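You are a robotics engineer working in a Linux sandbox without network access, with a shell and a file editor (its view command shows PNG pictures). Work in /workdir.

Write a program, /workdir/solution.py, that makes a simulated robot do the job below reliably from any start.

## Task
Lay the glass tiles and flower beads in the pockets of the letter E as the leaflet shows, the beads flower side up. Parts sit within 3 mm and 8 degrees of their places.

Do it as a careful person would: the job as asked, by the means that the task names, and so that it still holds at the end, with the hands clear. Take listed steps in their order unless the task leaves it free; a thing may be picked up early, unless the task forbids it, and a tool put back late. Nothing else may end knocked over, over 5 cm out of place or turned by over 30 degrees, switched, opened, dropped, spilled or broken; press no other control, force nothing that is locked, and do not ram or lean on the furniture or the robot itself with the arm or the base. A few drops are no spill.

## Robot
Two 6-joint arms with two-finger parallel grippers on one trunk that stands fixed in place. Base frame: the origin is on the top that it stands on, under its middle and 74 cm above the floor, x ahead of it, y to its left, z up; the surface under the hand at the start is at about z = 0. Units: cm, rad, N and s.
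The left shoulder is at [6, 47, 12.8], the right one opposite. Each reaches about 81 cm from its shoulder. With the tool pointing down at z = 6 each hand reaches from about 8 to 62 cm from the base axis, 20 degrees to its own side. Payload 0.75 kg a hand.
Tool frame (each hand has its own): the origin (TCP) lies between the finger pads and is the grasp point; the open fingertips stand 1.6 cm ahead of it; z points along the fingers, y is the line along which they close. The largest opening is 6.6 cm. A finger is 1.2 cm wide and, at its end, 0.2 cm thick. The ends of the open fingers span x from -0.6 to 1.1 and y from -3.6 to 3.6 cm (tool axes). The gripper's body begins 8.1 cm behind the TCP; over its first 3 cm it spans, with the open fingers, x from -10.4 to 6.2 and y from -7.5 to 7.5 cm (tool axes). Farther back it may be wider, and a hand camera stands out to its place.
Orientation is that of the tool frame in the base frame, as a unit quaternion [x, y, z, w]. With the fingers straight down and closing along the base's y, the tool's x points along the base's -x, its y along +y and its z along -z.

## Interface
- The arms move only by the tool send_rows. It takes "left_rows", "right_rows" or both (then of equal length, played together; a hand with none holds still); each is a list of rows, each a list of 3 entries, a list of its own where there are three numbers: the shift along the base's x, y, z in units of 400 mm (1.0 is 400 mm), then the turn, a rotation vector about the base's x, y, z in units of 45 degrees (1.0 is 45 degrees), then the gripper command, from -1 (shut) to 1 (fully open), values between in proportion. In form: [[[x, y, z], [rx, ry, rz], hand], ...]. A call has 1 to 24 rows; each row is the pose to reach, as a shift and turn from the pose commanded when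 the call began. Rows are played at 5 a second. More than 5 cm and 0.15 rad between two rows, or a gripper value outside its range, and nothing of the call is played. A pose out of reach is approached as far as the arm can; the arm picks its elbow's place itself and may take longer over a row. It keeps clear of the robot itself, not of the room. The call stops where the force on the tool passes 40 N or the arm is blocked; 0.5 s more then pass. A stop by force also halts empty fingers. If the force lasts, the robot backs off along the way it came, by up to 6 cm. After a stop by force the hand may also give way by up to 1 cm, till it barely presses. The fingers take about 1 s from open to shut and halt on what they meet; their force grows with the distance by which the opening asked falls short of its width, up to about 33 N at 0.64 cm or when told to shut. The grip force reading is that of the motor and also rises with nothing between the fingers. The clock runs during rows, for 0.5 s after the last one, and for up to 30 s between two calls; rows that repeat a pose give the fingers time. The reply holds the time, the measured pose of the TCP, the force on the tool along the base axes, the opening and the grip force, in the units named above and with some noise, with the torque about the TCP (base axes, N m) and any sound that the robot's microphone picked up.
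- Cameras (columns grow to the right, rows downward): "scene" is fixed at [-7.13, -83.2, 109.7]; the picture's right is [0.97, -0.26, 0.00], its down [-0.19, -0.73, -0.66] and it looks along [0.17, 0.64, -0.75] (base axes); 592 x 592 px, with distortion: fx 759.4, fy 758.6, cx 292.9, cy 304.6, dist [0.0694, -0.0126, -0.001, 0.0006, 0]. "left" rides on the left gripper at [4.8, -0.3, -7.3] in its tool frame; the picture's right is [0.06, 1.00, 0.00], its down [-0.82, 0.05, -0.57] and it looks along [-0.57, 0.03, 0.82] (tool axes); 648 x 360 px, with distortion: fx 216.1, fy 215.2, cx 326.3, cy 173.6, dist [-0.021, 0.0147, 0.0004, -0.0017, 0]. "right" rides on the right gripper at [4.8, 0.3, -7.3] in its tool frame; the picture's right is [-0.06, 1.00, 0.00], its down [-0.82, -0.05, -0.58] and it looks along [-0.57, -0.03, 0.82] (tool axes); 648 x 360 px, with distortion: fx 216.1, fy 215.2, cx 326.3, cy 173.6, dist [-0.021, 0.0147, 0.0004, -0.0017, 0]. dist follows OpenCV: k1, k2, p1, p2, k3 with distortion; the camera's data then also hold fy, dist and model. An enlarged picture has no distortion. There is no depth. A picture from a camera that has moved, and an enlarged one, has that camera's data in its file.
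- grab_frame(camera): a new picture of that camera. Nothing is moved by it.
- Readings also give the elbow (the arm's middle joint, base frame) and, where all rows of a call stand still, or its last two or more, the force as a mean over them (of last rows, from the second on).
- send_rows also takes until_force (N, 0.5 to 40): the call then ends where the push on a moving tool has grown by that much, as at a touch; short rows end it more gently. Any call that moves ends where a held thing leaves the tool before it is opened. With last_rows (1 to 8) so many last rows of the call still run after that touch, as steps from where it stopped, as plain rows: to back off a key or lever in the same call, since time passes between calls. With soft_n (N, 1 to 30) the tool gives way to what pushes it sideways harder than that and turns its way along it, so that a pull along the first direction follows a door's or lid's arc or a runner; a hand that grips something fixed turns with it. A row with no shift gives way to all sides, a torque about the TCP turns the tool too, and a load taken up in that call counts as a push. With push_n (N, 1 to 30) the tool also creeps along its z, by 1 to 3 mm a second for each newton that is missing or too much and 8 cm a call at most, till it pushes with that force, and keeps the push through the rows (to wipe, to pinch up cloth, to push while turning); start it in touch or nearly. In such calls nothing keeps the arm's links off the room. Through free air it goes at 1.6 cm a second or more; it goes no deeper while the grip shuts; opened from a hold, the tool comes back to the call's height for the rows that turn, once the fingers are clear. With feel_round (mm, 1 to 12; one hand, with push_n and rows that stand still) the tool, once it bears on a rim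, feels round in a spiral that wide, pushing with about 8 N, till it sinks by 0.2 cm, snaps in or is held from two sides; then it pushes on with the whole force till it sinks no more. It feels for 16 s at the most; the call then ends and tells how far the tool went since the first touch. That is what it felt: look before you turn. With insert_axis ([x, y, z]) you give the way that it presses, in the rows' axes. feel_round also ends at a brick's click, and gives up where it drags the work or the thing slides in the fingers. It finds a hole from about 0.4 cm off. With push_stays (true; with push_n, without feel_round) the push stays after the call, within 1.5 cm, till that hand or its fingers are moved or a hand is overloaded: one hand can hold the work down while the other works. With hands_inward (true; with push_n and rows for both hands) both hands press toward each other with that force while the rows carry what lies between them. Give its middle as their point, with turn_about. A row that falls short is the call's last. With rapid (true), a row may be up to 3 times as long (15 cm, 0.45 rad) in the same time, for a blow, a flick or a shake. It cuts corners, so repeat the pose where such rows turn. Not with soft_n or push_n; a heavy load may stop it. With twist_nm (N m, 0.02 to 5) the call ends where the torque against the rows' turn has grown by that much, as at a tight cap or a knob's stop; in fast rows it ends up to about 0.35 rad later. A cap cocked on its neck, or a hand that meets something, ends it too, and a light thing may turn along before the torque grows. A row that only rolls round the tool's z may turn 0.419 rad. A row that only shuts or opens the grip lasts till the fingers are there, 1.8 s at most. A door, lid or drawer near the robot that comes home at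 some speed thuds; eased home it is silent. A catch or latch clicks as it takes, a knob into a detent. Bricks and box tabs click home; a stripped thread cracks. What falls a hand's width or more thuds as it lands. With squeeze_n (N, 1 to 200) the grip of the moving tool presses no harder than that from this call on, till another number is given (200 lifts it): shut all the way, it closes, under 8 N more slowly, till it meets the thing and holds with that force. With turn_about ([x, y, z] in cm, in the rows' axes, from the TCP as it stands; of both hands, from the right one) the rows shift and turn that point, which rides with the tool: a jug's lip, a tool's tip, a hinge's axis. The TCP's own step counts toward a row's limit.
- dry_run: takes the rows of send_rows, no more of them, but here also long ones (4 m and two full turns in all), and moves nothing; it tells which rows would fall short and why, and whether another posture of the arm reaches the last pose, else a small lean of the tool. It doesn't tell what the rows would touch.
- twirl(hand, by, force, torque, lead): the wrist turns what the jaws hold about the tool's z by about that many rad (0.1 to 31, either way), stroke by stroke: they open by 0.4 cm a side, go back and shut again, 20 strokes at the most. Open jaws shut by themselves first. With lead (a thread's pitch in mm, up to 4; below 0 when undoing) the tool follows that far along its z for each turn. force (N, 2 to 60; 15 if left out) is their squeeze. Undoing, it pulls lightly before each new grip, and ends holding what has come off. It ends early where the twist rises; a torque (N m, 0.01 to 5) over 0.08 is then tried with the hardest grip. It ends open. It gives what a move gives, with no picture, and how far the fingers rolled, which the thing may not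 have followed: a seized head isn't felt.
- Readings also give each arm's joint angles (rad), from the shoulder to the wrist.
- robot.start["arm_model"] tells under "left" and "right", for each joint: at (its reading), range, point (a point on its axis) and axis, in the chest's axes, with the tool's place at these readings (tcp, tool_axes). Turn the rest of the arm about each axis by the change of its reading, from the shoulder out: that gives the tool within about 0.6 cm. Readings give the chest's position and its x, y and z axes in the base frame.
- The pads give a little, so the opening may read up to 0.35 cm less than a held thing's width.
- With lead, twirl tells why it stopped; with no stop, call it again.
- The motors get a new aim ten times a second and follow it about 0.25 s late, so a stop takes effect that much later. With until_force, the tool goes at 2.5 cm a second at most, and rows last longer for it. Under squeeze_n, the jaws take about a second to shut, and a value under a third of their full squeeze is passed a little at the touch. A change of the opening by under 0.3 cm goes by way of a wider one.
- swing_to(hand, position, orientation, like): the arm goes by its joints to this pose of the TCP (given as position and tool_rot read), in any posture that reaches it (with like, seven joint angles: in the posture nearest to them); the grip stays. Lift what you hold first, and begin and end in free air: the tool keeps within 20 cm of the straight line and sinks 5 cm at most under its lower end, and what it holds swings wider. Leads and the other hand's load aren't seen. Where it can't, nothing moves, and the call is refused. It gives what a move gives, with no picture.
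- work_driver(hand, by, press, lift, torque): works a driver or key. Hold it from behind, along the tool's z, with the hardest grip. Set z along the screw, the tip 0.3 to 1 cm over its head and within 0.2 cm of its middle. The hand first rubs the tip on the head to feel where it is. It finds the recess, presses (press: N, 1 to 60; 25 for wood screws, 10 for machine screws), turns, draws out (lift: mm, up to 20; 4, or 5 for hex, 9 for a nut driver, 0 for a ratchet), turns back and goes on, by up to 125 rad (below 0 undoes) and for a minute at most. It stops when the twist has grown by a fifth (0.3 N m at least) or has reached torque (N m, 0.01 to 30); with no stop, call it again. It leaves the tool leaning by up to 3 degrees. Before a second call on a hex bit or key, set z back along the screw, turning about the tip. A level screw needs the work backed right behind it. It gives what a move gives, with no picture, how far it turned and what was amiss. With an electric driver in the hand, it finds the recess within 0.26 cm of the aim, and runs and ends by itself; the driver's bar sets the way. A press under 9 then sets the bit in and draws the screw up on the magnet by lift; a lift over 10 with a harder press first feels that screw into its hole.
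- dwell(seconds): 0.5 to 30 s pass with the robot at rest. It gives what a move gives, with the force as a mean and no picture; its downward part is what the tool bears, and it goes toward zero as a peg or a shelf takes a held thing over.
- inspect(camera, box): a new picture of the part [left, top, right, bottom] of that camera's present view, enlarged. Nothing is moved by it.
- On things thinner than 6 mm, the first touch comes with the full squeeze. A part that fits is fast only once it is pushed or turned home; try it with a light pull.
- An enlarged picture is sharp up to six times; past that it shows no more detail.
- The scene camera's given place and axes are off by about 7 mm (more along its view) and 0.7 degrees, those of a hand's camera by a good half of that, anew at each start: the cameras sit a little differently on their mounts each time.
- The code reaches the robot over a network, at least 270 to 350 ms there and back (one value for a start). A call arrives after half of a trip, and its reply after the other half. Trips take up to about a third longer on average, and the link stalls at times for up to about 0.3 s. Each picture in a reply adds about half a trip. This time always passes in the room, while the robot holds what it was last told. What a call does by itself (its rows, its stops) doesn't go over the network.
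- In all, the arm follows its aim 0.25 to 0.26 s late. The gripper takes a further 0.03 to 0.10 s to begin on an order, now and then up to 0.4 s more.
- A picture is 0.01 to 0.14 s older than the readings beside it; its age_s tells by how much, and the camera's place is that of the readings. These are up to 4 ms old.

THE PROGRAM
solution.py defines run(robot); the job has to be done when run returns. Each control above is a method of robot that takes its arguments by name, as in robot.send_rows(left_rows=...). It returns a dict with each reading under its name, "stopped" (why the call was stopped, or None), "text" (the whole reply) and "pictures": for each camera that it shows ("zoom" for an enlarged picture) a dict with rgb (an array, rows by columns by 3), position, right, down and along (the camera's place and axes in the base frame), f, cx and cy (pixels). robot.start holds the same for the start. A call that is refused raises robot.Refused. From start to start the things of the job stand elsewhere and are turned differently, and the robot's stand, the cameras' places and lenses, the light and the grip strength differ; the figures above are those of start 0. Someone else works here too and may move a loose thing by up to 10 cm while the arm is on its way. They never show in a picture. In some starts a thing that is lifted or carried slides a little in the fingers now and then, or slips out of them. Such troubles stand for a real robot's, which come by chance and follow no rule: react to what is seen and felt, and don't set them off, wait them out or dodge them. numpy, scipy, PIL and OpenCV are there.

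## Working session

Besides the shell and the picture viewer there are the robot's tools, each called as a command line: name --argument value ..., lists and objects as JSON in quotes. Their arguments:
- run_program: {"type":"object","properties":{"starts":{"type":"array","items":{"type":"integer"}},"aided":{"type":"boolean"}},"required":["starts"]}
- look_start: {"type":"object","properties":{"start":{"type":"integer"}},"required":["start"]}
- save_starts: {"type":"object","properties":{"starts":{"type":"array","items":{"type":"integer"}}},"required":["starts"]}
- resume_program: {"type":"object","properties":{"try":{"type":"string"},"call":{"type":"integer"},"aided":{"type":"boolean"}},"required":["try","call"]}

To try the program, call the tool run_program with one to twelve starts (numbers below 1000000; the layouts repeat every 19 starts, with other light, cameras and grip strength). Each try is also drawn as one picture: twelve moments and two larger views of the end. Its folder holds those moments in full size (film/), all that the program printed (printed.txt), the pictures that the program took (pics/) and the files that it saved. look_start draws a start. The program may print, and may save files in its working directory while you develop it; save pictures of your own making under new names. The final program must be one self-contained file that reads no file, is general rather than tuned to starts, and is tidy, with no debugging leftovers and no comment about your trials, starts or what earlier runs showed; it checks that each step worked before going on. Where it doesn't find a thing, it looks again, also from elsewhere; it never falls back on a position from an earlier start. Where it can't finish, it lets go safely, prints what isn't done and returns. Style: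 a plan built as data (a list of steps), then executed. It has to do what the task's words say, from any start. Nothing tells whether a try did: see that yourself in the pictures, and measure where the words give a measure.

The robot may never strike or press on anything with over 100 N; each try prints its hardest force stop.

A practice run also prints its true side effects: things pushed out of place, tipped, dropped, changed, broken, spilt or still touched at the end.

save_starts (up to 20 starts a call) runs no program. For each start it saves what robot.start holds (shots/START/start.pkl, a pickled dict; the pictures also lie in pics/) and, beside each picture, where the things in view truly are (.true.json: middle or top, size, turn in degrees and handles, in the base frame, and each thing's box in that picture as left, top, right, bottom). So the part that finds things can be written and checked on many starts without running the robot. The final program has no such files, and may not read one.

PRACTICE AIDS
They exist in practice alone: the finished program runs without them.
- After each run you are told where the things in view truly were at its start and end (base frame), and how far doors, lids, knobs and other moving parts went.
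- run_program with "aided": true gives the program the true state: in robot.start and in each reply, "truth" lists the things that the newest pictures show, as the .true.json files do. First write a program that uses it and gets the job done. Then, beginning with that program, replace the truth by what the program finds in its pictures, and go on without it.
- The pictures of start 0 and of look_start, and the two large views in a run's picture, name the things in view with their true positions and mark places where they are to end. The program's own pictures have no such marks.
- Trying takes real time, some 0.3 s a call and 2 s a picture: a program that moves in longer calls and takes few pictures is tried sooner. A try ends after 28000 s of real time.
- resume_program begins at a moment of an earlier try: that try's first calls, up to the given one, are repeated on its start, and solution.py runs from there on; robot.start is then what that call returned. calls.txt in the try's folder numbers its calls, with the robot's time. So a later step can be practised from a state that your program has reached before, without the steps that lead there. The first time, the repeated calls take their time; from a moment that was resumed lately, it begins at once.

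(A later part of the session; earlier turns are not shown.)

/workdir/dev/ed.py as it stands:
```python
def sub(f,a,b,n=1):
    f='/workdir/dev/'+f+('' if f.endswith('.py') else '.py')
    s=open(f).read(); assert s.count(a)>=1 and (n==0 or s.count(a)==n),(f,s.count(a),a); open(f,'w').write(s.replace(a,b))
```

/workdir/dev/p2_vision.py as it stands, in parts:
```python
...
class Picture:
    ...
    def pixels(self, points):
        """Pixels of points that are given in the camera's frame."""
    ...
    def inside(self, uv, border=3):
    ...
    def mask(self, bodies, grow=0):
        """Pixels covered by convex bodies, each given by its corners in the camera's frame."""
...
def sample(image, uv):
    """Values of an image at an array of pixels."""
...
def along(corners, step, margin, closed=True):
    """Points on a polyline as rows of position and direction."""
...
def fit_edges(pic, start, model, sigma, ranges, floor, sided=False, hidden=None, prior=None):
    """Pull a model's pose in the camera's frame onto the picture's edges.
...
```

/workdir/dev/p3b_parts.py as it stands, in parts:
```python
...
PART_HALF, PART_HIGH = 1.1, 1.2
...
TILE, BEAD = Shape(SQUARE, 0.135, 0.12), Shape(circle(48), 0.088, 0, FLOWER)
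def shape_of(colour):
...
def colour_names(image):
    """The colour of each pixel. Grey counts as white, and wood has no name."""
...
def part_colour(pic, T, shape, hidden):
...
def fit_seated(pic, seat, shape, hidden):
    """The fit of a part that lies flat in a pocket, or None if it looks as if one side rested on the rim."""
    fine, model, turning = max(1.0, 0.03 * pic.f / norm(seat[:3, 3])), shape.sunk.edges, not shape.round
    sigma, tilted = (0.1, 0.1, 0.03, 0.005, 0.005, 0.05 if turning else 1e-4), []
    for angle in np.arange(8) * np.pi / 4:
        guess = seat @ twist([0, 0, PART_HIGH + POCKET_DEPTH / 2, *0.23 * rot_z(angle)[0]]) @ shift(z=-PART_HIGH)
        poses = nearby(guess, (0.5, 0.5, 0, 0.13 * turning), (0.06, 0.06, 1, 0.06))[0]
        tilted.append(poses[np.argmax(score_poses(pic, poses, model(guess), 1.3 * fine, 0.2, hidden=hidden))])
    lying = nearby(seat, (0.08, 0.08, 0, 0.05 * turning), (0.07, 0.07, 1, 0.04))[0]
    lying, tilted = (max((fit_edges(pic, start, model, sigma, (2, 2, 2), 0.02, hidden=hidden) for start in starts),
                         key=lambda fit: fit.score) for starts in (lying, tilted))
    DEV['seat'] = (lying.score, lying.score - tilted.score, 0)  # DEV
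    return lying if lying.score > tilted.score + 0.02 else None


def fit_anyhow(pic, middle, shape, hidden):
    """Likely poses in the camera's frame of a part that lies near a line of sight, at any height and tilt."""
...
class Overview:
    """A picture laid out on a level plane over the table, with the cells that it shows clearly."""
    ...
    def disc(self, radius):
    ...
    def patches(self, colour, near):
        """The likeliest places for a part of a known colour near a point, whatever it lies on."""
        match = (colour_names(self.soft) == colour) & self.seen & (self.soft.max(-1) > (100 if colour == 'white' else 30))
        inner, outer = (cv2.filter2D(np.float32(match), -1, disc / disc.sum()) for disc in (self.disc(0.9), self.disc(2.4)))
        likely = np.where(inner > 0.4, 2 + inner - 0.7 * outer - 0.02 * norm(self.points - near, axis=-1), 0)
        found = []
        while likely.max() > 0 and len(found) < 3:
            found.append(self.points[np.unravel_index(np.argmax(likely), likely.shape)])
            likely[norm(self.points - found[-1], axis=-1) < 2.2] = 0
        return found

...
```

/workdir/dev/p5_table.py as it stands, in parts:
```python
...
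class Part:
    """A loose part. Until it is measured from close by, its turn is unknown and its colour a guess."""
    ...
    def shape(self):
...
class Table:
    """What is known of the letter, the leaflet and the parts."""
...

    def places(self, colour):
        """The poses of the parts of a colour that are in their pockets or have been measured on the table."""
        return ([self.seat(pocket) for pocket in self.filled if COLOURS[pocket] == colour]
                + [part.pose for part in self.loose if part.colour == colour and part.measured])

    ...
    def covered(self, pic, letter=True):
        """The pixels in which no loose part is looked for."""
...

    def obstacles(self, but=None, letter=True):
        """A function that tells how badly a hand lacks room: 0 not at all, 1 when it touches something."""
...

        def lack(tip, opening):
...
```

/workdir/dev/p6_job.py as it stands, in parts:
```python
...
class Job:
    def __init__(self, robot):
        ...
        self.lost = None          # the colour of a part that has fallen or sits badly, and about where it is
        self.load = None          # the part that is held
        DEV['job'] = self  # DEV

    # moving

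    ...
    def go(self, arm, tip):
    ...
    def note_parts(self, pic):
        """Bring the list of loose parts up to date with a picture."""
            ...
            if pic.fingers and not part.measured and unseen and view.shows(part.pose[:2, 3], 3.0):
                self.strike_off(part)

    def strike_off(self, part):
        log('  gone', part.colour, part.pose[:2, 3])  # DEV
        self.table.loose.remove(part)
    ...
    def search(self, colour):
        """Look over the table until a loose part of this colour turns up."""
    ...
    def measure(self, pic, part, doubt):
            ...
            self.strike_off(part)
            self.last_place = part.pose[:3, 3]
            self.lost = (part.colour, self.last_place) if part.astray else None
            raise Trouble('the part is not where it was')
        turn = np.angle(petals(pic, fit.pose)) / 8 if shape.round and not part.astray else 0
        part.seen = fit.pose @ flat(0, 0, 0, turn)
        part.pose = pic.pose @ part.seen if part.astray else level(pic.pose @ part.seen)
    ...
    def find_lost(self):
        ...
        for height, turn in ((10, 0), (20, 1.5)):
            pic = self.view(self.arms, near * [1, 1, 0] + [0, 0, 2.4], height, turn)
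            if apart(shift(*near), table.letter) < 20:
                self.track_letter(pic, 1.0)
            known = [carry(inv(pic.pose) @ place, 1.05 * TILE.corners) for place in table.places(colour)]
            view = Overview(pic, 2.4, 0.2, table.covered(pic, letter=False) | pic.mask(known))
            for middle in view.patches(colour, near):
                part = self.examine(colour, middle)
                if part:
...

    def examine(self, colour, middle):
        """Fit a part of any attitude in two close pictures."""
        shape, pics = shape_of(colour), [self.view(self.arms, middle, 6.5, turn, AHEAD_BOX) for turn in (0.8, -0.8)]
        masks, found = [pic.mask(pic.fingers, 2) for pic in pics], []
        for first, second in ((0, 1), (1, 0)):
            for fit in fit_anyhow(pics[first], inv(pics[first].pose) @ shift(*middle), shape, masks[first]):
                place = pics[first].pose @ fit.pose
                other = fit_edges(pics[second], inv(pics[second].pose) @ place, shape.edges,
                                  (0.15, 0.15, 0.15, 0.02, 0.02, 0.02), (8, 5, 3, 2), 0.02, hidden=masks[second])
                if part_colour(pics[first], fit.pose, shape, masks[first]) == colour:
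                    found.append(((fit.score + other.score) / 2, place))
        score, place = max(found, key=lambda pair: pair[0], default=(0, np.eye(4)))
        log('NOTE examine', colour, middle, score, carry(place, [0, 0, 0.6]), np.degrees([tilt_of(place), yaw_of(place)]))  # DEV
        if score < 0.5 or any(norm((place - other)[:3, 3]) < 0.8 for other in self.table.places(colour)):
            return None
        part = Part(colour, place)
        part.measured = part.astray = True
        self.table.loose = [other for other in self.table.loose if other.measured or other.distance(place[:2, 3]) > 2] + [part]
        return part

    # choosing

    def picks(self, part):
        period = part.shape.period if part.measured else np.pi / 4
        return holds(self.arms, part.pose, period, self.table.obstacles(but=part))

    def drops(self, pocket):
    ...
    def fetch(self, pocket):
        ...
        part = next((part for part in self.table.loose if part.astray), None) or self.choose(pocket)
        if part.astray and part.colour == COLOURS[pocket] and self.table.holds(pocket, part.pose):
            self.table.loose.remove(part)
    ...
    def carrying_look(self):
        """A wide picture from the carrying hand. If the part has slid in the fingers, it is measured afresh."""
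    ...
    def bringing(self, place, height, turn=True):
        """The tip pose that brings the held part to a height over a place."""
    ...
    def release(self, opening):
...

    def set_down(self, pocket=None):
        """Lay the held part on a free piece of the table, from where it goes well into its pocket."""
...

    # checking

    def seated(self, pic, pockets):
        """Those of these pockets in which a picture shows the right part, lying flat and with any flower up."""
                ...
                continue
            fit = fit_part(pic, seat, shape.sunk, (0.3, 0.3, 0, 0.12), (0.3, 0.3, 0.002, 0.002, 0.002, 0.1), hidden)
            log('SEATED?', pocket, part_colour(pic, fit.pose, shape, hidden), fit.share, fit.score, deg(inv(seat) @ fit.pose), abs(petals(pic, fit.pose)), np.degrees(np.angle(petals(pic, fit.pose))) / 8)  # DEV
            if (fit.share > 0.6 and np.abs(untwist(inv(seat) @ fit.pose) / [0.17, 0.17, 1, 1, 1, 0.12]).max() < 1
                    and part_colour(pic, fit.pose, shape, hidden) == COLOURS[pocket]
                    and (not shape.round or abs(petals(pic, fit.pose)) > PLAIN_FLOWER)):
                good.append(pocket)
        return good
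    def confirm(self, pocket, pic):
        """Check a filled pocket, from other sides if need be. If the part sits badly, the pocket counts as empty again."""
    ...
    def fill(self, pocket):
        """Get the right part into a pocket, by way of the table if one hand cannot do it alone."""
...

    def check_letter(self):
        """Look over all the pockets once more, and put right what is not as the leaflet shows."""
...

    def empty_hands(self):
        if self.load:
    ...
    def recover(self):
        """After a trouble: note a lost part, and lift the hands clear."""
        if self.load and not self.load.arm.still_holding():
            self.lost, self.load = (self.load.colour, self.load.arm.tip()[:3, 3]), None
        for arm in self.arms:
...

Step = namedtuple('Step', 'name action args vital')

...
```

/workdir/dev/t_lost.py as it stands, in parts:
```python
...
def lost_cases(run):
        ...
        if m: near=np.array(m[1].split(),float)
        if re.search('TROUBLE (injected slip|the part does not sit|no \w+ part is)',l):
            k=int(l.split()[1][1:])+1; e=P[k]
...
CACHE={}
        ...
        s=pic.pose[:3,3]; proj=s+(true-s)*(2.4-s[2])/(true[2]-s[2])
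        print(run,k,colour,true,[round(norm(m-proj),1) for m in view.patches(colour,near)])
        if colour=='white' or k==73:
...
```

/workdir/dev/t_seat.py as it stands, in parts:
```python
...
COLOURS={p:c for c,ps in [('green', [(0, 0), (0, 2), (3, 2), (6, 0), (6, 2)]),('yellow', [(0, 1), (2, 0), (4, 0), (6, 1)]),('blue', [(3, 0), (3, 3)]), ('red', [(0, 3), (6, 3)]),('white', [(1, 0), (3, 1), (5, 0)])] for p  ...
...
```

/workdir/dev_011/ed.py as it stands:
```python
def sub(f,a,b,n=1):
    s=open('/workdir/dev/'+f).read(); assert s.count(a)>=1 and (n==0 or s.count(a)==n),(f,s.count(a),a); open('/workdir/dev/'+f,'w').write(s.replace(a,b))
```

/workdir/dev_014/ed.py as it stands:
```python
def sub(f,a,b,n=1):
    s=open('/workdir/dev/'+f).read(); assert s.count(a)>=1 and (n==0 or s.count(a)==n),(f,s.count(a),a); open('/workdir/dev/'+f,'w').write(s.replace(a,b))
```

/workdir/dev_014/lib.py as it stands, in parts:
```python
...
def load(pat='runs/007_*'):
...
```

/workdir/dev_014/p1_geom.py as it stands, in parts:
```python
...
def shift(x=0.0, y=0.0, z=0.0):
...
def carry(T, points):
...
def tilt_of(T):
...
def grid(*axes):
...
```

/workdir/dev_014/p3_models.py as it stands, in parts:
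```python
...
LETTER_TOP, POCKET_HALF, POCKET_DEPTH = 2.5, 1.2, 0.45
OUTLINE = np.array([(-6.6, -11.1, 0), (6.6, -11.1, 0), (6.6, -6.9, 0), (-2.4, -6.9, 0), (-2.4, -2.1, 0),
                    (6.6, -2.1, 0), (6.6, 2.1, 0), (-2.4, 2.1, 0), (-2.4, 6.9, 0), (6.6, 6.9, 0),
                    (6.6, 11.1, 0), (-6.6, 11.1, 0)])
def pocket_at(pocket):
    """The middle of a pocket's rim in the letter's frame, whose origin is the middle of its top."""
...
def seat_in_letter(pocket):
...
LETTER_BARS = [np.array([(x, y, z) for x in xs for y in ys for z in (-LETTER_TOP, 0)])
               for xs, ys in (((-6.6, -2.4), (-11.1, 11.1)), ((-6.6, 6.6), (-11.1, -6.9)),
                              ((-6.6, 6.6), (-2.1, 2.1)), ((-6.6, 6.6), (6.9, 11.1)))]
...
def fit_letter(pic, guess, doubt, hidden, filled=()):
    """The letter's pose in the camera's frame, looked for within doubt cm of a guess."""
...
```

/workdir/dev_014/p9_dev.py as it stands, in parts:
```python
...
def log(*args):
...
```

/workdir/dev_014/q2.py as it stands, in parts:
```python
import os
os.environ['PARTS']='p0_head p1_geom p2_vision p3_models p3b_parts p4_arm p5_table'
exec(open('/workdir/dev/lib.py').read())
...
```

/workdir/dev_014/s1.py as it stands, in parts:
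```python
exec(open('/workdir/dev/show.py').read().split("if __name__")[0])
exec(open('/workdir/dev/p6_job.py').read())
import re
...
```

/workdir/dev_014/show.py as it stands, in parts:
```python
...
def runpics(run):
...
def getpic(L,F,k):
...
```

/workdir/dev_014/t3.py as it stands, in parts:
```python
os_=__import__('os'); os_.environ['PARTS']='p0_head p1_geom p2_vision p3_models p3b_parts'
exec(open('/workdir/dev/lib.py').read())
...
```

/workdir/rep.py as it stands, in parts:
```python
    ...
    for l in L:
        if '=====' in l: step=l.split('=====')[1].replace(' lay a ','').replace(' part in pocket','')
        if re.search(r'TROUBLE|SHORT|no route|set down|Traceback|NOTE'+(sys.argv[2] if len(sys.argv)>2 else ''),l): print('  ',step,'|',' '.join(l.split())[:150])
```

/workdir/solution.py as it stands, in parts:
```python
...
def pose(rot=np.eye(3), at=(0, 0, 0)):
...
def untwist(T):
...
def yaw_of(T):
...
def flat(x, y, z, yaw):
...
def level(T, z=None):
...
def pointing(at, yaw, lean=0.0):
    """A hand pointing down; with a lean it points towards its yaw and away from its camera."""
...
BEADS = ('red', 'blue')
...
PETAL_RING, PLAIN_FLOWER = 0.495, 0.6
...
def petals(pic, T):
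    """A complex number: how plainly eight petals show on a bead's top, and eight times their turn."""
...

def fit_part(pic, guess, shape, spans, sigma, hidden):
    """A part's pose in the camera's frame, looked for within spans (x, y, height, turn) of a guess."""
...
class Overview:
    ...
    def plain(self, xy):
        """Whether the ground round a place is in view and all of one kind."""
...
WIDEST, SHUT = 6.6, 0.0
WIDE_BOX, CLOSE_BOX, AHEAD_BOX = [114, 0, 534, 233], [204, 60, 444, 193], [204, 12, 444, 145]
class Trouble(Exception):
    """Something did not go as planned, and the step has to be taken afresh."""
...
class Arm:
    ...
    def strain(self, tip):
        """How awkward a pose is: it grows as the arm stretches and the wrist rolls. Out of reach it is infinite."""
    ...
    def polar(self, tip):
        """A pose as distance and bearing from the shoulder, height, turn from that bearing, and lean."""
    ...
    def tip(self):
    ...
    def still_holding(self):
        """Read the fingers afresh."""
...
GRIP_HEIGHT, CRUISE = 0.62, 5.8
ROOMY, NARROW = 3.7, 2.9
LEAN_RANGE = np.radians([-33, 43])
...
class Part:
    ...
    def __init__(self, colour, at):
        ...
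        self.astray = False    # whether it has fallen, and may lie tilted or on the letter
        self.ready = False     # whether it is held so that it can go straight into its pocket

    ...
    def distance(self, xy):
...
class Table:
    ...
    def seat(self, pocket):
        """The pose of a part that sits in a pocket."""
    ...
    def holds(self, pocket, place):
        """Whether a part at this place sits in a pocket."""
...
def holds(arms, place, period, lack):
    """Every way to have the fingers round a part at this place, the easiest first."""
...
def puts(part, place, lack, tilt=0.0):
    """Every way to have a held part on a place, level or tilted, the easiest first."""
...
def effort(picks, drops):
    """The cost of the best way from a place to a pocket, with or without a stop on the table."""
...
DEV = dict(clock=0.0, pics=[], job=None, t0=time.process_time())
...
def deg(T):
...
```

View /workdir/pics/v.png

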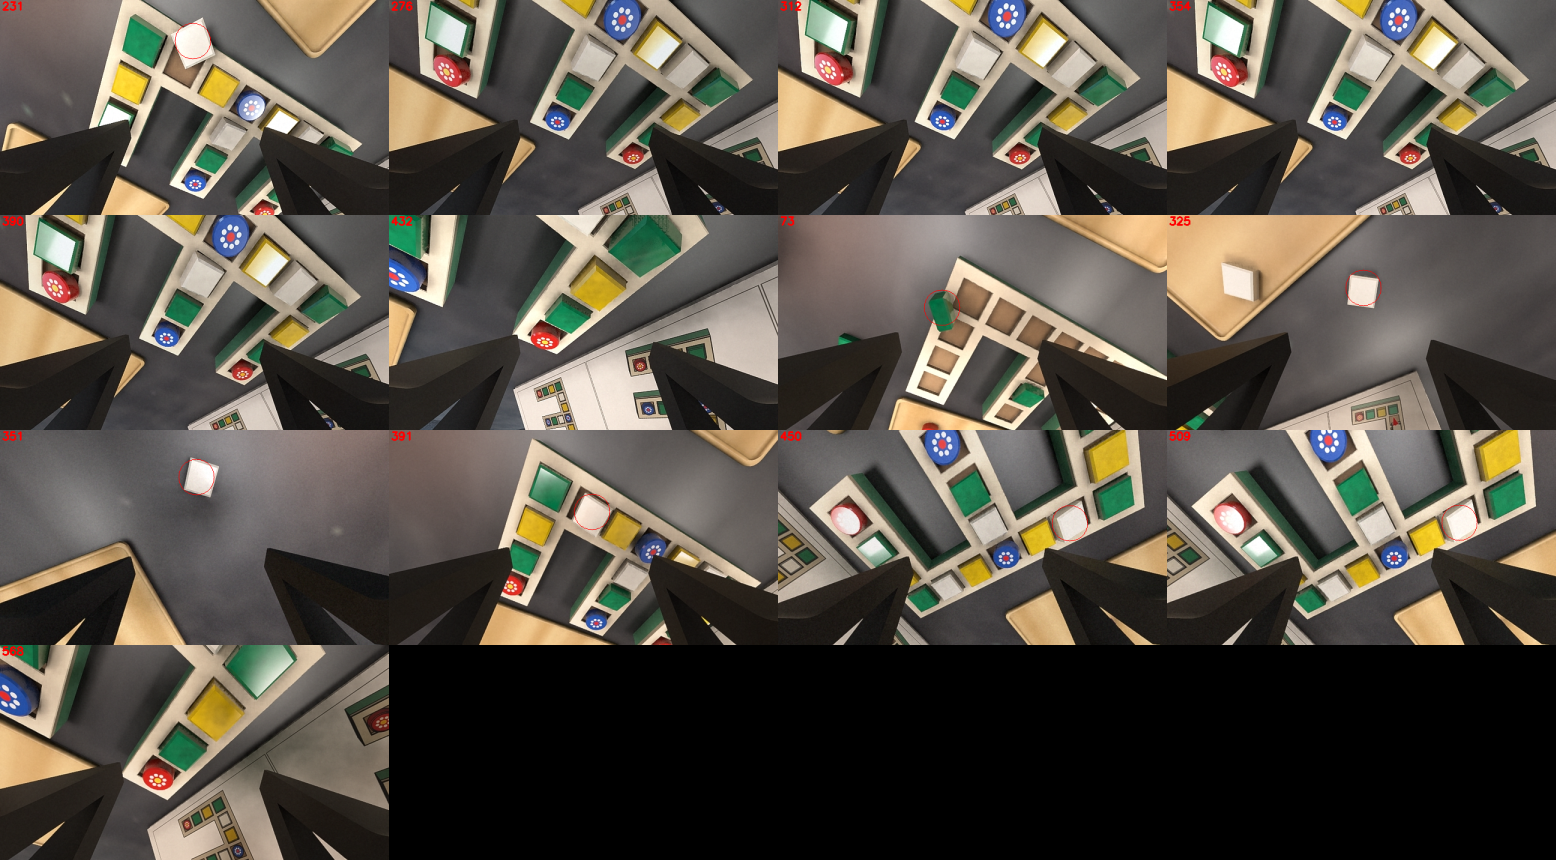

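```bash
cd /workdir && sed -i "s/re.search('TROUBLE (inj/re.search(r'TROUBLE (inj/" dev/t_lost.py && cat > dev/t_lost2.py <<'E'
exec(open('/workdir/dev/t_lost.py').read().split("if __name__")[0])
# white tiles against the letter's top and the table in many pictures
def stats(run,k):
    if run not in CACHE: CACHE[run]=runpics(run)
    e,pic=getpic(*CACHE[run],k)
    fit=fit_letter(pic,inv(pic.pose)@e['letter'],0.5,pic.mask(pic.fingers,3),e['filled']); T=fit.pose
    hid=pic.mask(pic.fingers+[carry(T@seat_in_letter(p),1.1*TILE.corners) for p in e['filled']]+([carry(e['seen'],1.1*TILE.corners)] if e['seen'] is not None else []),3)
    top=along(OUTLINE,0.5,0.6); top=top[:,:3]+0.45*np.cross([0,0,1],top[:,3:])
    uv=pic.pixels(carry(T,top)); uv=uv[pic.inside(uv)&(sample(hid,uv)==0)]
    c=sample(pic.soft,uv); s=1-c.min(1)/c.max(1)
    out=[]
    for p in e['filled']:
        if COLOURS[p]=='white':
            u=pic.pixels(carry(T@seat_in_letter(p),grid([-.6,0,.6],[-.6,0,.6],[1.2])))
            if pic.inside(u).all() and not sample(pic.mask(pic.fingers,2),u).any():
                w=np.median(sample(pic.soft,u),0); out.append((int(w.min()),round(float(1-w.min()/w.max()),2)))
    print(run,k,'E min',np.quantile(c.min(1),[.05,.5,.95]).round(),'sat',np.quantile(s,[.05,.5,.95]),'white',out)
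for run in ['014_start0','014_start6','014_start12','011_start1','011_start3','011_start7','011_start4','015_start2']:
    ks=sorted({int(l.split()[1][1:]) for l in open(f'/workdir/runs/{run}/log.txt') if 'SEATED' in l and re.search(r'\((1, 0|3, 1|5, 0)\)',l)})
    for k in ks[:3]:
        try: stats(run,k)
        except Exception as x: print(run,k,x)
E
python3 dev/t_lost2.py
```

```text
014_start0 178 E min [178. 200. 234.] sat [0.13 0.2  0.22] white [(239, 0.1)]
014_start0 192 E min [173. 209. 253.] sat [0.06 0.2  0.22] white [(269, 0.0), (224, 0.11)]
014_start0 201 E min [184. 210. 259.] sat [0.03 0.07 0.08] white [(266, 0.01)]
014_start6 160 E min [183. 221. 247.] sat [0.08 0.17 0.18] white [(241, 0.07)]
014_start6 172 E min [140. 182. 225.] sat [0.09 0.18 0.2 ] white [(177, 0.1), (169, 0.1)]
014_start6 181 E min [142. 202. 233.] sat [0.11 0.18 0.21] white [(199, 0.1)]
014_start12 189 E min [158. 176. 234.] sat [0.13 0.21 0.22] white [(214, 0.12)]
014_start12 203 E min [158. 193. 244.] sat [0.1  0.16 0.17] white [(180, 0.07)]
014_start12 215 E min [151. 210. 243.] sat [0.1  0.21 0.23] white [(206, 0.13)]
011_start1 189 'seen'
011_start1 199 'seen'
011_start1 209 'seen'
011_start3 171 'seen'
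011_start3 181 'seen'
011_start3 192 'seen'
011_start7 156 'seen'
011_start7 166 'seen'
011_start7 176 'seen'
011_start4 162 'seen'
011_start4 173 'seen'
011_start4 184 'seen'
015_start2 217 E min [155. 181. 229.] sat [0.13 0.18 0.19] white [(202, 0.1)]
015_start2 224 E min [163. 211. 257.] sat [0.05 0.18 0.19] white [(206, 0.1), (203, 0.1)]
015_start2 225 E min [170. 186. 249.] sat [0.08 0.18 0.19] white [(224, 0.1)]
```

```bash
cd /workdir && python3 - <<'E'
exec(open('dev/ed.py').read())
sub('p3b_parts','''        match = (colour_names(self.soft) == colour) & self.seen & (self.soft.max(-1) > (100 if colour == 'white' else 30))
''','''        match = (colour_names(self.soft) == colour) & self.seen & (self.soft.max(-1) > 30)
        if colour == 'white' and match.any():
            pale = self.soft.min(-1)
            bright = pale > max(120, 0.66 * np.quantile(pale[self.seen], 0.995))
            match = cv2.morphologyEx(np.uint8(match & bright), cv2.MORPH_OPEN, self.disc(0.8))
''')
sub('p5_table','''    def obstacles(self''','''    def strays(self, pic, colour, near):
        """Points on the lines of sight on which a picture may show a part of this colour that is not accounted for."""
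        known = [carry(inv(pic.pose) @ place, 1.05 * TILE.corners) for place in self.places(colour)]
        return Overview(pic, LETTER_TOP, 0.2, self.covered(pic, letter=False) | pic.mask(known)).patches(colour, near)

    def obstacles(self''')
s=open('dev/t_lost.py').read()
s=s.replace("view.patches(colour,near)","t.strays(pic,colour,near)").replace("round(norm(m-proj),1)","round(float(norm(m-proj)),1)")
open('dev/t_lost.py','w').write(s)
E
python3 dev/t_lost.py | grep -E "white|green"
```

```text
015_start2 32 green [49.7  0.3  2.7] [0.2]
015_start2 39 green [ 49.7 -14.1   0.6] [0.3, 16.2, 9.6]
015_start2 231 white [34.   5.8  3.1] [0.6]
015_start2 276 white [34.   5.8  3.1] [9.7, 9.1]
015_start2 312 white [34.   5.8  3.1] [10.0, 9.1]
015_start2 354 white [34.   5.8  3.1] [8.9]
015_start2 390 white [34.   5.8  3.1] [9.7, 9.1]
015_start2 432 white [34.   5.8  3.1] []
015_start4 16 green [40.6  3.4  3.1] [0.8, 1.4]
015_start4 39 green [39.7 -3.6  2.9] [0.5, 6.6, 4.0]
015_start4 73 green [20.2  2.1  3.6] [0.2, 17.4, 8.1]
015_start4 103 green [15.  -0.2  0.6] [0.4, 12.5, 4.4]
015_start4 325 white [38.  24.6  0.6] [0.5, 8.9]
015_start4 351 white [ 10.  -32.1   0.6] [0.3, 17.2]
015_start4 391 white [25.5  3.1  2.9] [0.2, 2.2]
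015_start4 450 white [25.5  3.1  2.9] [17.8, 0.2]
015_start4 509 white [25.5  3.1  2.9] [0.2]
015_start4 568 white [25.5  3.1  2.9] []
```

```bash
cd /workdir && cat > dev/t_exam.py <<'E'
exec(open('/workdir/dev/t_lost.py').read().split("if __name__")[0])
def ex_cases(run):
    out=[]
    for l in open(f'/workdir/runs/{run}/log.txt'):
        m=re.search(r'p(\d+) NOTE examine (\w+) \[(.*?)\] ([\d.]+)',l)
        if m: out.append((run,int(m[1]),m[2],np.array(m[3].split(),float),float(m[4])))
    return out
def one(c):
    run,k,colour,middle,old=c; shape=shape_of(colour)
    if run not in CACHE: CACHE[run]=runpics(run)
    (e0,p0),(e,p1)=getpic(*CACHE[run],k-1),getpic(*CACHE[run],k); pics=[p0,p1]
    t=Table(); t.letter,t.leaflet,t.filled=e['letter'],e['leaflet'],e['filled']
    for col,P,m in e['loose']:
        p=Part(col,P); p.measured=m; t.loose.append(p)
    masks, found = [pic.mask(pic.fingers, 2) for pic in pics], []
    for first, second in ((0, 1), (1, 0)):
        sight=min(t.strays(pics[first],colour,middle)+[middle+[0,0,0]],key=lambda s: norm(s-middle) if s is not middle and norm(s-middle)>0 else 2.5)
        for fit in fit_anyhow(pics[first], inv(pics[first].pose) @ shift(*sight), shape, masks[first]):
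            place = pics[first].pose @ fit.pose
            other = fit_edges(pics[second], inv(pics[second].pose) @ place, shape.edges,(0.15, 0.15, 0.15, 0.02, 0.02, 0.02), (8, 5, 3, 2), 0.02, hidden=masks[second])
            if part_colour(pics[first], fit.pose, shape, masks[first]) == colour:
                found.append(((fit.score + other.score) / 2, place))
    score, place = max(found, key=lambda pair: pair[0], default=(0, np.eye(4)))
    mid=carry(place,[0,0,0.6]); T=[t for t in e['truth']+e0['truth'] if max(t['size'])<3.5]
    true=min(T,key=lambda t:norm(np.array(t['centre'])-mid)) if T else dict(centre=[0,0,0],tilt=0)
    return f"{run} {k} {colour} old {old} new {score:.2f} err {mid-true['centre']} tilt {np.degrees(tilt_of(place)):.0f} true {true['tilt']}"
X=[c for r in ('015_start2','015_start4') for c in ex_cases(r) if c[1]<(240 if r.endswith('2') else 398)]
with Pool() as P: print('\n'.join(P.map(one,X)))
E
time python3 dev/t_exam.py
```

```text
015_start2 34 green old 0.7 new 0.70 err [ 0.05 -0.01 -0.08] tilt 0 true 0
015_start2 41 green old 0.87 new 0.86 err [ 0.18 -0.03 -0.1 ] tilt 1 true 0
015_start2 87 yellow old 0.81 new 0.82 err [ 0.05 -0.12 -0.01] tilt 0 true 0
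015_start2 119 yellow old 0.84 new 0.85 err [ 0.07 -0.03  0.01] tilt 2 true 0
015_start2 158 blue old 0.69 new 0.68 err [ 0.06 -0.09 -0.09] tilt 15 true 17
015_start2 180 red old 0.74 new 0.74 err [ 0.11 -0.02 -0.14] tilt 0 true 0
015_start2 233 white old 0.4 new 0.40 err [2.69 0.2  1.58] tilt 61 true 14
015_start2 235 white old 0.35 new 0.35 err [ 0.4  -2.6   0.51] tilt 57 true 180
015_start2 237 white old 0.0 new 0.00 err [-31.3  -3.9  -2.3] tilt 0 true 14
015_start4 18 green old 0.93 new 0.92 err [ 0.01 -0.22 -0.01] tilt 0 true 0
015_start4 41 green old 0.79 new 0.68 err [ 0.12 -0.3   0.06] tilt 14 true 14
015_start4 75 green old 0.4 new 0.85 err [ 0.08 -0.05  0.25] tilt 90 true 90
015_start4 77 green old 0.35 new 0.73 err [-1.67 -2.65 -1.58] tilt 90 true 0
015_start4 79 green old 0.42 new 0.42 err [-2.89  2.35 -0.18] tilt 60 true 17
015_start4 82 green old 0.38 new 0.41 err [ 1.07  0.09 -2.41] tilt 62 true 90
015_start4 84 green old 0.4 new 0.40 err [-2.75  2.85 -1.52] tilt 2 true 0
015_start4 86 green old 0.46 new 0.46 err [-2.77  2.57 -2.03] tilt 8 true 17
015_start4 105 green old 0.87 new 0.87 err [ 0.03 -0.15  0.05] tilt 1 true 0
015_start4 130 yellow old 0.71 new 0.81 err [ 0.  -0.3  0.1] tilt 19 true 18
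015_start4 153 yellow old 0.89 new 0.89 err [ 0.07 -0.14  0.03] tilt 1 true 0
015_start4 177 yellow old 0.89 new 0.79 err [ 0.13 -0.21 -0.01] tilt 15 true 16
015_start4 207 yellow old 0.93 new 0.93 err [ 0.12 -0.12  0.03] tilt 22 true 22
015_start4 241 blue old 0.8 new 0.80 err [ 0.05 -0.19 -0.02] tilt 2 true 0
015_start4 270 red old 0.71 new 0.73 err [-0.08 -3.02  0.16] tilt 14 true 0
015_start4 303 red old 0.51 new 0.80 err [-0.01 -0.02 -0.07] tilt 16 true 17
015_start4 327 white old 0.16 new 0.20 err [-1.44  1.44  0.71] tilt 28 true 0
015_start4 329 white old 0.03 new 0.03 err [7.15 4.74 3.7 ] tilt 17 true 0
015_start4 331 white old 0.81 new 0.80 err [ 0.22 -0.24  0.04] tilt 0 true 0
015_start4 353 white old 0.15 new 0.15 err [ 2.95 10.46  0.94] tilt 12 true 0
015_start4 355 white old 0.25 new 0.25 err [ 1.7  -1.55  2.91] tilt 32 true 0
015_start4 357 white old 0.91 new 0.91 err [-0.34  0.09  0.04] tilt 1 true 0
015_start4 393 white old 0.49 new 0.70 err [ 0.01 -0.35  0.8 ] tilt 17 true 17
015_start4 395 white old 0.3 new 0.30 err [-1.08  1.08 -2.02] tilt 61 true 16
015_start4 397 white old 0.25 new 0.25 err [-1.1   1.01  0.42] tilt 62 true 0
real	0m34.972s
user	1m3.133s
sys	0m0.881s
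```

```bash
cd /workdir && python3 - <<'E'
import json,glob,collections
c=collections.Counter()
for f in glob.glob('shots/*/pics/*scene*.true.json')+glob.glob('shots/*/*scene*.true.json'):
    d=json.load(open(f)); d=d if isinstance(d,list) else d.get('things',d)
    for t in d:
        c[t['name'],t.get('tilt')]+=1
print(c, len(glob.glob('shots/*')))
E
python3 - <<'E'
exec(open('/workdir/dev/ed.py').read())
sub('p5_table','''    def places(self, colour):''','''    def can_lie(self, place, shape):
        """Whether a part could lie like this: neither in the air, nor inside the letter or a part in its pocket."""
        middle = carry(inv(self.letter) @ place, [0, 0, PART_HIGH / 2])
        return (-0.5 < carry(place, shape.corners)[:, 2].min() < LETTER_TOP + (0.3 if tilt_of(place) > 0.09 else 1.1)
                and not any(np.all((bar.min(0) < middle) & (middle < bar.max(0) - [0, 0, 0.3])) for bar in LETTER_BARS)
                and all(norm(middle - pocket_at(pocket)) > 1 for pocket in self.filled))

    def places(self, colour):''')
sub('t_exam',"if part_colour(pics[first], fit.pose, shape, masks[first]) == colour:","if t.can_lie(place,shape) and part_colour(pics[first], fit.pose, shape, masks[first]) == colour:")
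E
python3 dev/t_exam.py | awk '{ if ($7>0.44) print }'
```

```text
Counter({('glass tile', 0): 226, ('flower bead', 0): 58, ('pocketed ee letter', 0): 19, ('leaflet', 0): 1}) 19
015_start2 34 green old 0.7 new 0.70 err [ 0.05 -0.01 -0.08] tilt 0 true 0
015_start2 41 green old 0.87 new 0.86 err [ 0.18 -0.03 -0.1 ] tilt 1 true 0
015_start2 87 yellow old 0.81 new 0.82 err [ 0.05 -0.12 -0.01] tilt 0 true 0
015_start2 119 yellow old 0.84 new 0.85 err [ 0.07 -0.03  0.01] tilt 2 true 0
015_start2 158 blue old 0.69 new 0.68 err [ 0.06 -0.09 -0.09] tilt 15 true 17
015_start2 180 red old 0.74 new 0.74 err [ 0.11 -0.02 -0.14] tilt 0 true 0
015_start4 18 green old 0.93 new 0.92 err [ 0.01 -0.22 -0.01] tilt 0 true 0
015_start4 41 green old 0.79 new 0.68 err [ 0.12 -0.3   0.06] tilt 14 true 14
015_start4 75 green old 0.4 new 0.85 err [ 0.08 -0.05  0.25] tilt 90 true 90
015_start4 86 green old 0.46 new 0.46 err [-2.77  2.57 -2.03] tilt 8 true 17
015_start4 105 green old 0.87 new 0.87 err [ 0.03 -0.15  0.05] tilt 1 true 0
015_start4 130 yellow old 0.71 new 0.81 err [ 0.  -0.3  0.1] tilt 19 true 18
015_start4 153 yellow old 0.89 new 0.89 err [ 0.07 -0.14  0.03] tilt 1 true 0
015_start4 177 yellow old 0.89 new 0.79 err [ 0.13 -0.21 -0.01] tilt 15 true 16
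015_start4 207 yellow old 0.93 new 0.93 err [ 0.12 -0.12  0.03] tilt 22 true 22
015_start4 241 blue old 0.8 new 0.80 err [ 0.05 -0.19 -0.02] tilt 2 true 0
015_start4 270 red old 0.71 new 0.73 err [-0.08 -3.02  0.16] tilt 14 true 0
015_start4 303 red old 0.51 new 0.80 err [-0.01 -0.02 -0.07] tilt 16 true 17
015_start4 331 white old 0.81 new 0.80 err [ 0.22 -0.24  0.04] tilt 0 true 0
015_start4 357 white old 0.91 new 0.91 err [-0.34  0.09  0.04] tilt 1 true 0
015_start4 393 white old 0.49 new 0.70 err [ 0.01 -0.35  0.8 ] tilt 17 true 17
```

```bash
cd /workdir && python3 dev/show.py 015_start4 2 1.0 392r 393r 74r 75r
```

```text
(no output)
```

View /workdir/pics/v.png

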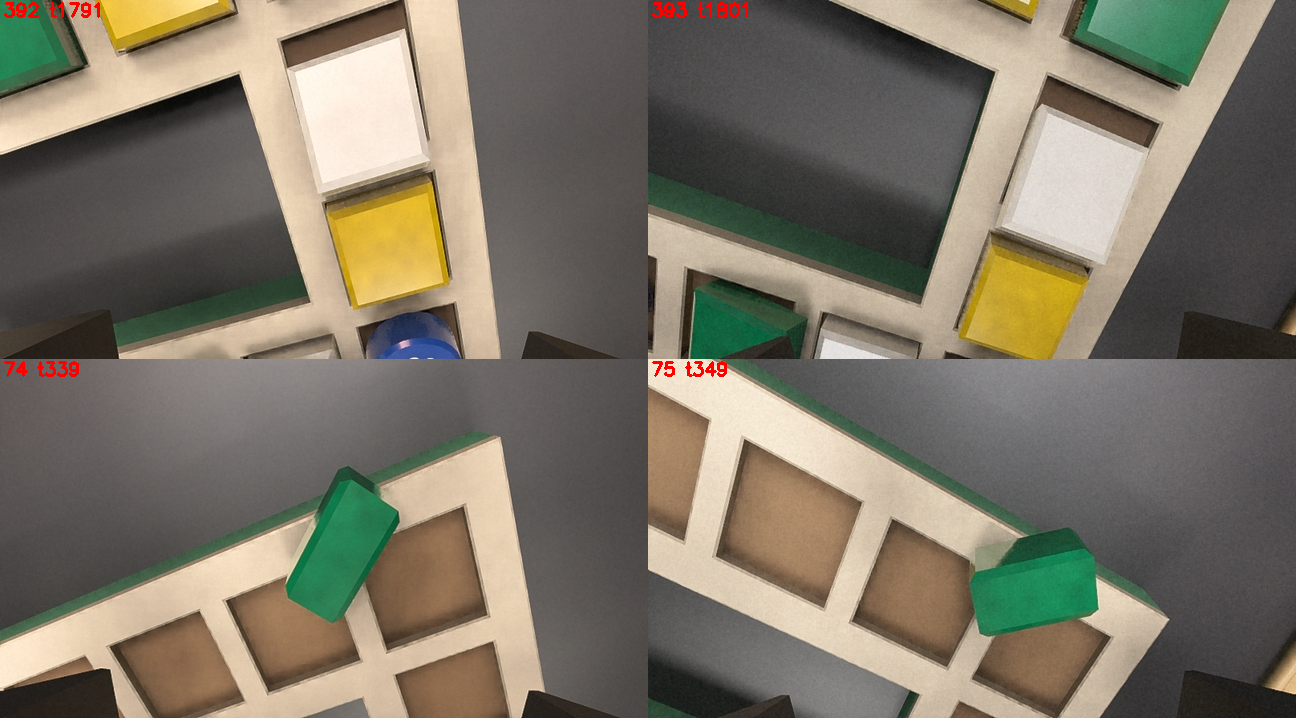

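```bash
cd /workdir && python3 - <<'E'
exec(open('dev/ed.py').read())
# seat test
sub('p6_job','''            fit = fit_part(pic, seat, shape.sunk, (0.3, 0.3, 0, 0.12), (0.3, 0.3, 0.002, 0.002, 0.002, 0.1), hidden)
            log('SEATED?', pocket, part_colour(pic, fit.pose, shape, hidden), fit.share, fit.score, deg(inv(seat) @ fit.pose), abs(petals(pic, fit.pose)), np.degrees(np.angle(petals(pic, fit.pose))) / 8)  # DEV
            if (fit.share > 0.6 and np.abs(untwist(inv(seat) @ fit.pose) / [0.17, 0.17, 1, 1, 1, 0.12]).max() < 1
                    and part_colour(pic, fit.pose, shape, hidden) == COLOURS[pocket]
                    and (not shape.round or abs(petals(pic, fit.pose)) > PLAIN_FLOWER)):
''','''            fit = fit_seated(pic, seat, shape, hidden)
            log('SEATED?', pocket, np.array(DEV['seat'][:2]), *([part_colour(pic, fit.pose, shape, hidden), fit.share, deg(inv(seat) @ fit.pose), abs(petals(pic, fit.pose))] if fit else []))  # DEV
            if (fit and fit.share > 0.6 and np.abs(untwist(inv(seat) @ fit.pose) / [0.17, 0.17, 1, 1, 1, 0.12]).max() < 1
                    and part_colour(pic, fit.pose, shape, hidden) == COLOURS[pocket] and face_up(pic, fit.pose, shape)):
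''')
sub('p3b_parts','''def fit_part(pic''','''def face_up(pic, T, shape):
    """Whether a bead shows its flower. A tile is alike on both sides."""
    return not shape.round or abs(petals(pic, T)) > PLAIN_FLOWER


def fit_part(pic''')
sub('p3b_parts','lying.score > tilted.score + 0.02','lying.score > tilted.score + 0.025')
# strays
sub('p6_job','''            known = [carry(inv(pic.pose) @ place, 1.05 * TILE.corners) for place in table.places(colour)]
            view = Overview(pic, 2.4, 0.2, table.covered(pic, letter=False) | pic.mask(known))
            for middle in view.patches(colour, near):
''','''            for middle in table.strays(pic, colour, near):
''')
sub('p6_job','near * [1, 1, 0] + [0, 0, 2.4]','np.r_[near[:2], LETTER_TOP]')
a=open('dev/p6_job.py').read()
i,j=a.index('    def examine('),a.index('    # choosing\n')
a=a[:i]+'''    def examine(self, colour, middle):
        """Fit a part of any attitude in two close pictures."""
        table, shape, found = self.table, shape_of(colour), []
        pics = [self.view(self.arms, middle, 6.5, turn, AHEAD_BOX) for turn in (1.2, -1.2)]
        for pic, second in (pics, pics[::-1]):
            hidden, hidden_second = pic.mask(pic.fingers, 2), second.mask(second.fingers, 2)
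            sight = next((spot for spot in table.strays(pic, colour, middle) if norm(spot - middle) < 2.5), middle)
            for fit in fit_anyhow(pic, inv(pic.pose) @ shift(*sight), shape, hidden):
                place = pic.pose @ fit.pose
                if table.can_lie(place, shape) and part_colour(pic, fit.pose, shape, hidden) == colour:
                    other = fit_edges(second, inv(second.pose) @ place, shape.edges, (0.15, 0.15, 0.15, 0.02, 0.02, 0.02),
                                      (8, 5, 3, 2), 0.02, hidden=hidden_second)
                    upright = face_up(pic, fit.pose, shape) or face_up(second, other.pose, shape)
                    found.append(((fit.score + other.score) / 2, place, upright))
        score, place, upright = max(found, key=lambda match: match[0], default=(0, np.eye(4), False))
        log('NOTE examine', colour, middle, score, carry(place, [0, 0, 0.6]), np.degrees([tilt_of(place), yaw_of(place)]), upright)  # DEV
        if score < 0.5 or any(norm((place - other)[:3, 3]) < 0.8 for other in table.places(colour)):
            return None
        part = Part(colour, place)
        part.measured, part.astray, part.upright = True, True, upright
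        table.loose = [other for other in table.loose if other.measured or other.distance(place[:2, 3]) > 2] + [part]
        return part

'''+a[j:]
open('dev/p6_job.py','w').write(a)
sub('p5_table','''        self.ready = False ''','''        self.upright = True    # whether any flower is on top
        self.ready = False ''')
sub('p6_job','if part.astray and part.colour == COLOURS[pocket] and self.table.holds(pocket, part.pose):','if part.astray and part.upright and part.colour == COLOURS[pocket] and self.table.holds(pocket, part.pose):')
sub('p6_job','''        period = part.shape.period if part.measured else np.pi / 4
''','''        period = np.pi if tilt_of(part.pose) > 0.6 else part.shape.period if part.measured else np.pi / 4
''')
sub('p6_job','''            self.strike_off(part)
            self.last_place = part.pose[:3, 3]
            self.lost = (part.colour, self.last_place) if part.astray else None
''','''            self.last_place = part.pose[:3, 3]
            if part.astray or any(part.distance(spot) < 1.5 for spot in self.empty_spots):
                self.lost = part.colour, self.last_place
            self.strike_off(part)
''')
# review
a=open('dev/p6_job.py').read()
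i,j=a.index('    def check_letter('),a.index('    def empty_hands(')
a=a[:i]+'''    def review(self):
        """Look over all the pockets once more."""
        table = self.table
        for row in (0, 3, 6):
            pic = self.view(self.arms, carry(table.letter, pocket_at((row, 1.5))), 7)
            self.reviewed += self.seated(pic, [pocket for pocket in table.filled if pocket not in self.reviewed])

    def put_right(self, pocket):
        """Take a closer look at a pocket that did not pass the review, and fill it if need be."""
        if pocket in self.table.filled and pocket not in self.reviewed:
            self.confirm(pocket, self.view(self.arms, carry(self.table.seat(pocket), [0, 0, PART_HIGH]), 6))
        self.fill(pocket)

'''+a[j:]
i=a.index('Step = namedtuple')
a=a[:i]+'''Step = namedtuple('Step', 'stage name action args')


def make_plan(job):
    """The steps in their order. If the preparing fails, the work is left out, but never the ending."""
    return ([Step('prepare', 'find the letter and the leaflet', job.get_bearings, ())]
            + [Step('prepare', f'calibrate the {arm.side} hand', job.calibrate, (arm,)) for arm in job.arms]
            + [Step('prepare', 'match the two hands', job.match_hands, ()),
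               Step('prepare', 'list the parts', job.take_stock, ())]
            + [Step('work', f'lay {describe(pocket)}', job.fill, (pocket,)) for pocket in COLOURS]
            + [Step('work', 'review the pockets', job.review, ())]
            + [Step('work', f'put right {describe(pocket)}', job.put_right, (pocket,)) for pocket in COLOURS]
            + [Step('end', 'empty the hands', job.empty_hands, ())]
            + [Step('end', f'draw the {arm.side} hand back', job.park, (arm,)) for arm in job.arms])


def describe(pocket):
    kind = 'bead' if COLOURS[pocket] in BEADS else 'tile'
    return f'the {COLOURS[pocket]} {kind} of row {pocket[0] + 1}, column {pocket[1] + 1}'


def carry_out(job, step):
    """Take a step, afresh after each trouble. Tells whether it has succeeded."""
    for _ in range(6):
        try:
            if job.trouble:
                job.recover()
            step.action(*step.args)
            return True
        except Exception as trouble:
            log('TROUBLE', trouble, '' if isinstance(trouble, Trouble) else 'Traceback ' + traceback.format_exc())  # DEV
            job.trouble = trouble
    print(f'Could not {step.name}: {job.trouble}.')
    return False


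def run(robot):
    job, prepared = Job(robot), True
    for step in make_plan(job):
        if prepared or step.stage == 'end':
            log('=====', step.name)  # DEV
            if not carry_out(job, step) and step.stage == 'prepare':
                prepared = False
    for pocket in COLOURS:
        if pocket not in job.table.filled:
            print(f'Not done: {describe(pocket)} does not sit in its pocket.')
'''
open('dev/p6_job.py','w').write(a)
sub('p6_job','''        self.load = None          # the part that is held
''','''        self.load = None          # the part that is held
        self.reviewed = []        # the pockets that have passed the last check
        self.trouble = None       # what has gone wrong and still has to be recovered from
''')
sub('p6_job','''        if self.load and not self.load.arm.still_holding():
''','''        self.trouble = None
        if self.load and not self.load.arm.still_holding():
''')
# laying down: the part's old place is the last resort
a=open('dev/p6_job.py').read()
i,j=a.index('    def set_down('),a.index('    # checking\n')
a=a[:i]+'''    def free_places(self, drops, tilt, lack):
        """Spots on the bare table for the held part, each with the way to put it there. The handiest come first."""
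        part, arm, table = self.load, self.load.arm, self.table
        ground, options = Overview(self.scenes[-1], 0, 0.25, table.covered(self.scenes[-1])), []
        spots = [spot for spot in grid(np.arange(10, 45, 3.0), np.arange(-36, 37, 3.0), [0])
                 if lack(pointing(spot + [0, 0, GRIP_HEIGHT], 0), WIDEST) < 0.1 and table.room(spot) > 5.5]
        middle = np.mean([arm.shoulder] + [drop.arm.shoulder for drop in drops[:1]], 0) * [0, 0.45, 0] + [18, 0, 0]
        for spot in sorted(spots, key=lambda spot: norm(spot - middle)):
            place = flat(*spot, yaw_of(table.letter))
            for put in puts(part, place, lack, tilt)[:1] if len(options) < 24 and ground.plain(spot[:2]) else []:
                onward = effort(holds(self.arms, place, part.shape.period, lack), drops) if drops else 0
                options.append((put.cost + onward, spot, put))
        return [(spot, put) for _, spot, put in sorted(options, key=lambda option: option[0])]

    def set_down(self, pocket=None):
        """Lay the held part on the table, from where it goes well into its pocket; failing that, where it came from."""
        part, arm, table, lack = self.load, self.load.arm, self.table, self.table.obstacles()
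        tilt = part.lean - np.clip(part.lean, *LEAN_RANGE)
        options = [(spot, put, 4.5) for spot, put in self.free_places(self.drops(pocket) if pocket else [], tilt, lack)[:8]]
        options += [(part.pose[:3, 3], put, 2.8) for put in puts(part, level(part.pose), lack, tilt)[:2]]
        for spot, put, room in options:
            log('set down', spot, arm.polar(put.tip), tilt)  # DEV
            place = put.tip @ part.held
            above = [shift(z=6) @ put.tip @ shift(x=back) for back in (3, 0)]
            if not any(np.isfinite(arm.strain(tip)) and self.go(arm, tip) for tip in above):
                continue
            self.note_parts(self.carrying_look())
            if table.room(spot) > room and self.go(arm, self.bringing(place, 1.5)):
                arm.step(self.bringing(place, 0.7), turn=True)
                for height in (0, -0.2):
                    arm.step(self.bringing(place, height, turn=False), touching=True)
                log('  put', (arm.tip() @ part.held)[:3, 3])  # DEV
                table.loose.append(Part(part.colour, level(arm.tip() @ part.held, 0)))
                return self.release(ROOMY)
        raise Trouble('there is no room to lay the part down')

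'''+a[j:]
open('dev/p6_job.py','w').write(a)
s=open('rep.py').read().replace(".replace(' lay a ','').replace(' part in pocket','')",".replace(' lay the ','').replace(' of row','').replace(' column','')"); open('rep.py','w').write(s)
E
python3 build.py && python3 -m pyflakes solution.py 2>&1 | head; grep -n "def unused\|\.sunk" solution.py | head
```

```text
1766 lines
python3.13: No module named pyflakes
355:        self.sunk = self if sunk else Shape(outline, bevel, margin, drawing, True)
481:    fine, model, turning = max(1.0, 0.03 * pic.f / norm(seat[:3, 3])), shape.sunk.edges, not shape.round
1505:        fit = fit_edges(pic, part.seen, part.shape.sunk.details, (0.2, 0.1, 0.005, 0.005, 0.005, 0.03), (3, 2, 2), 0.02,
```

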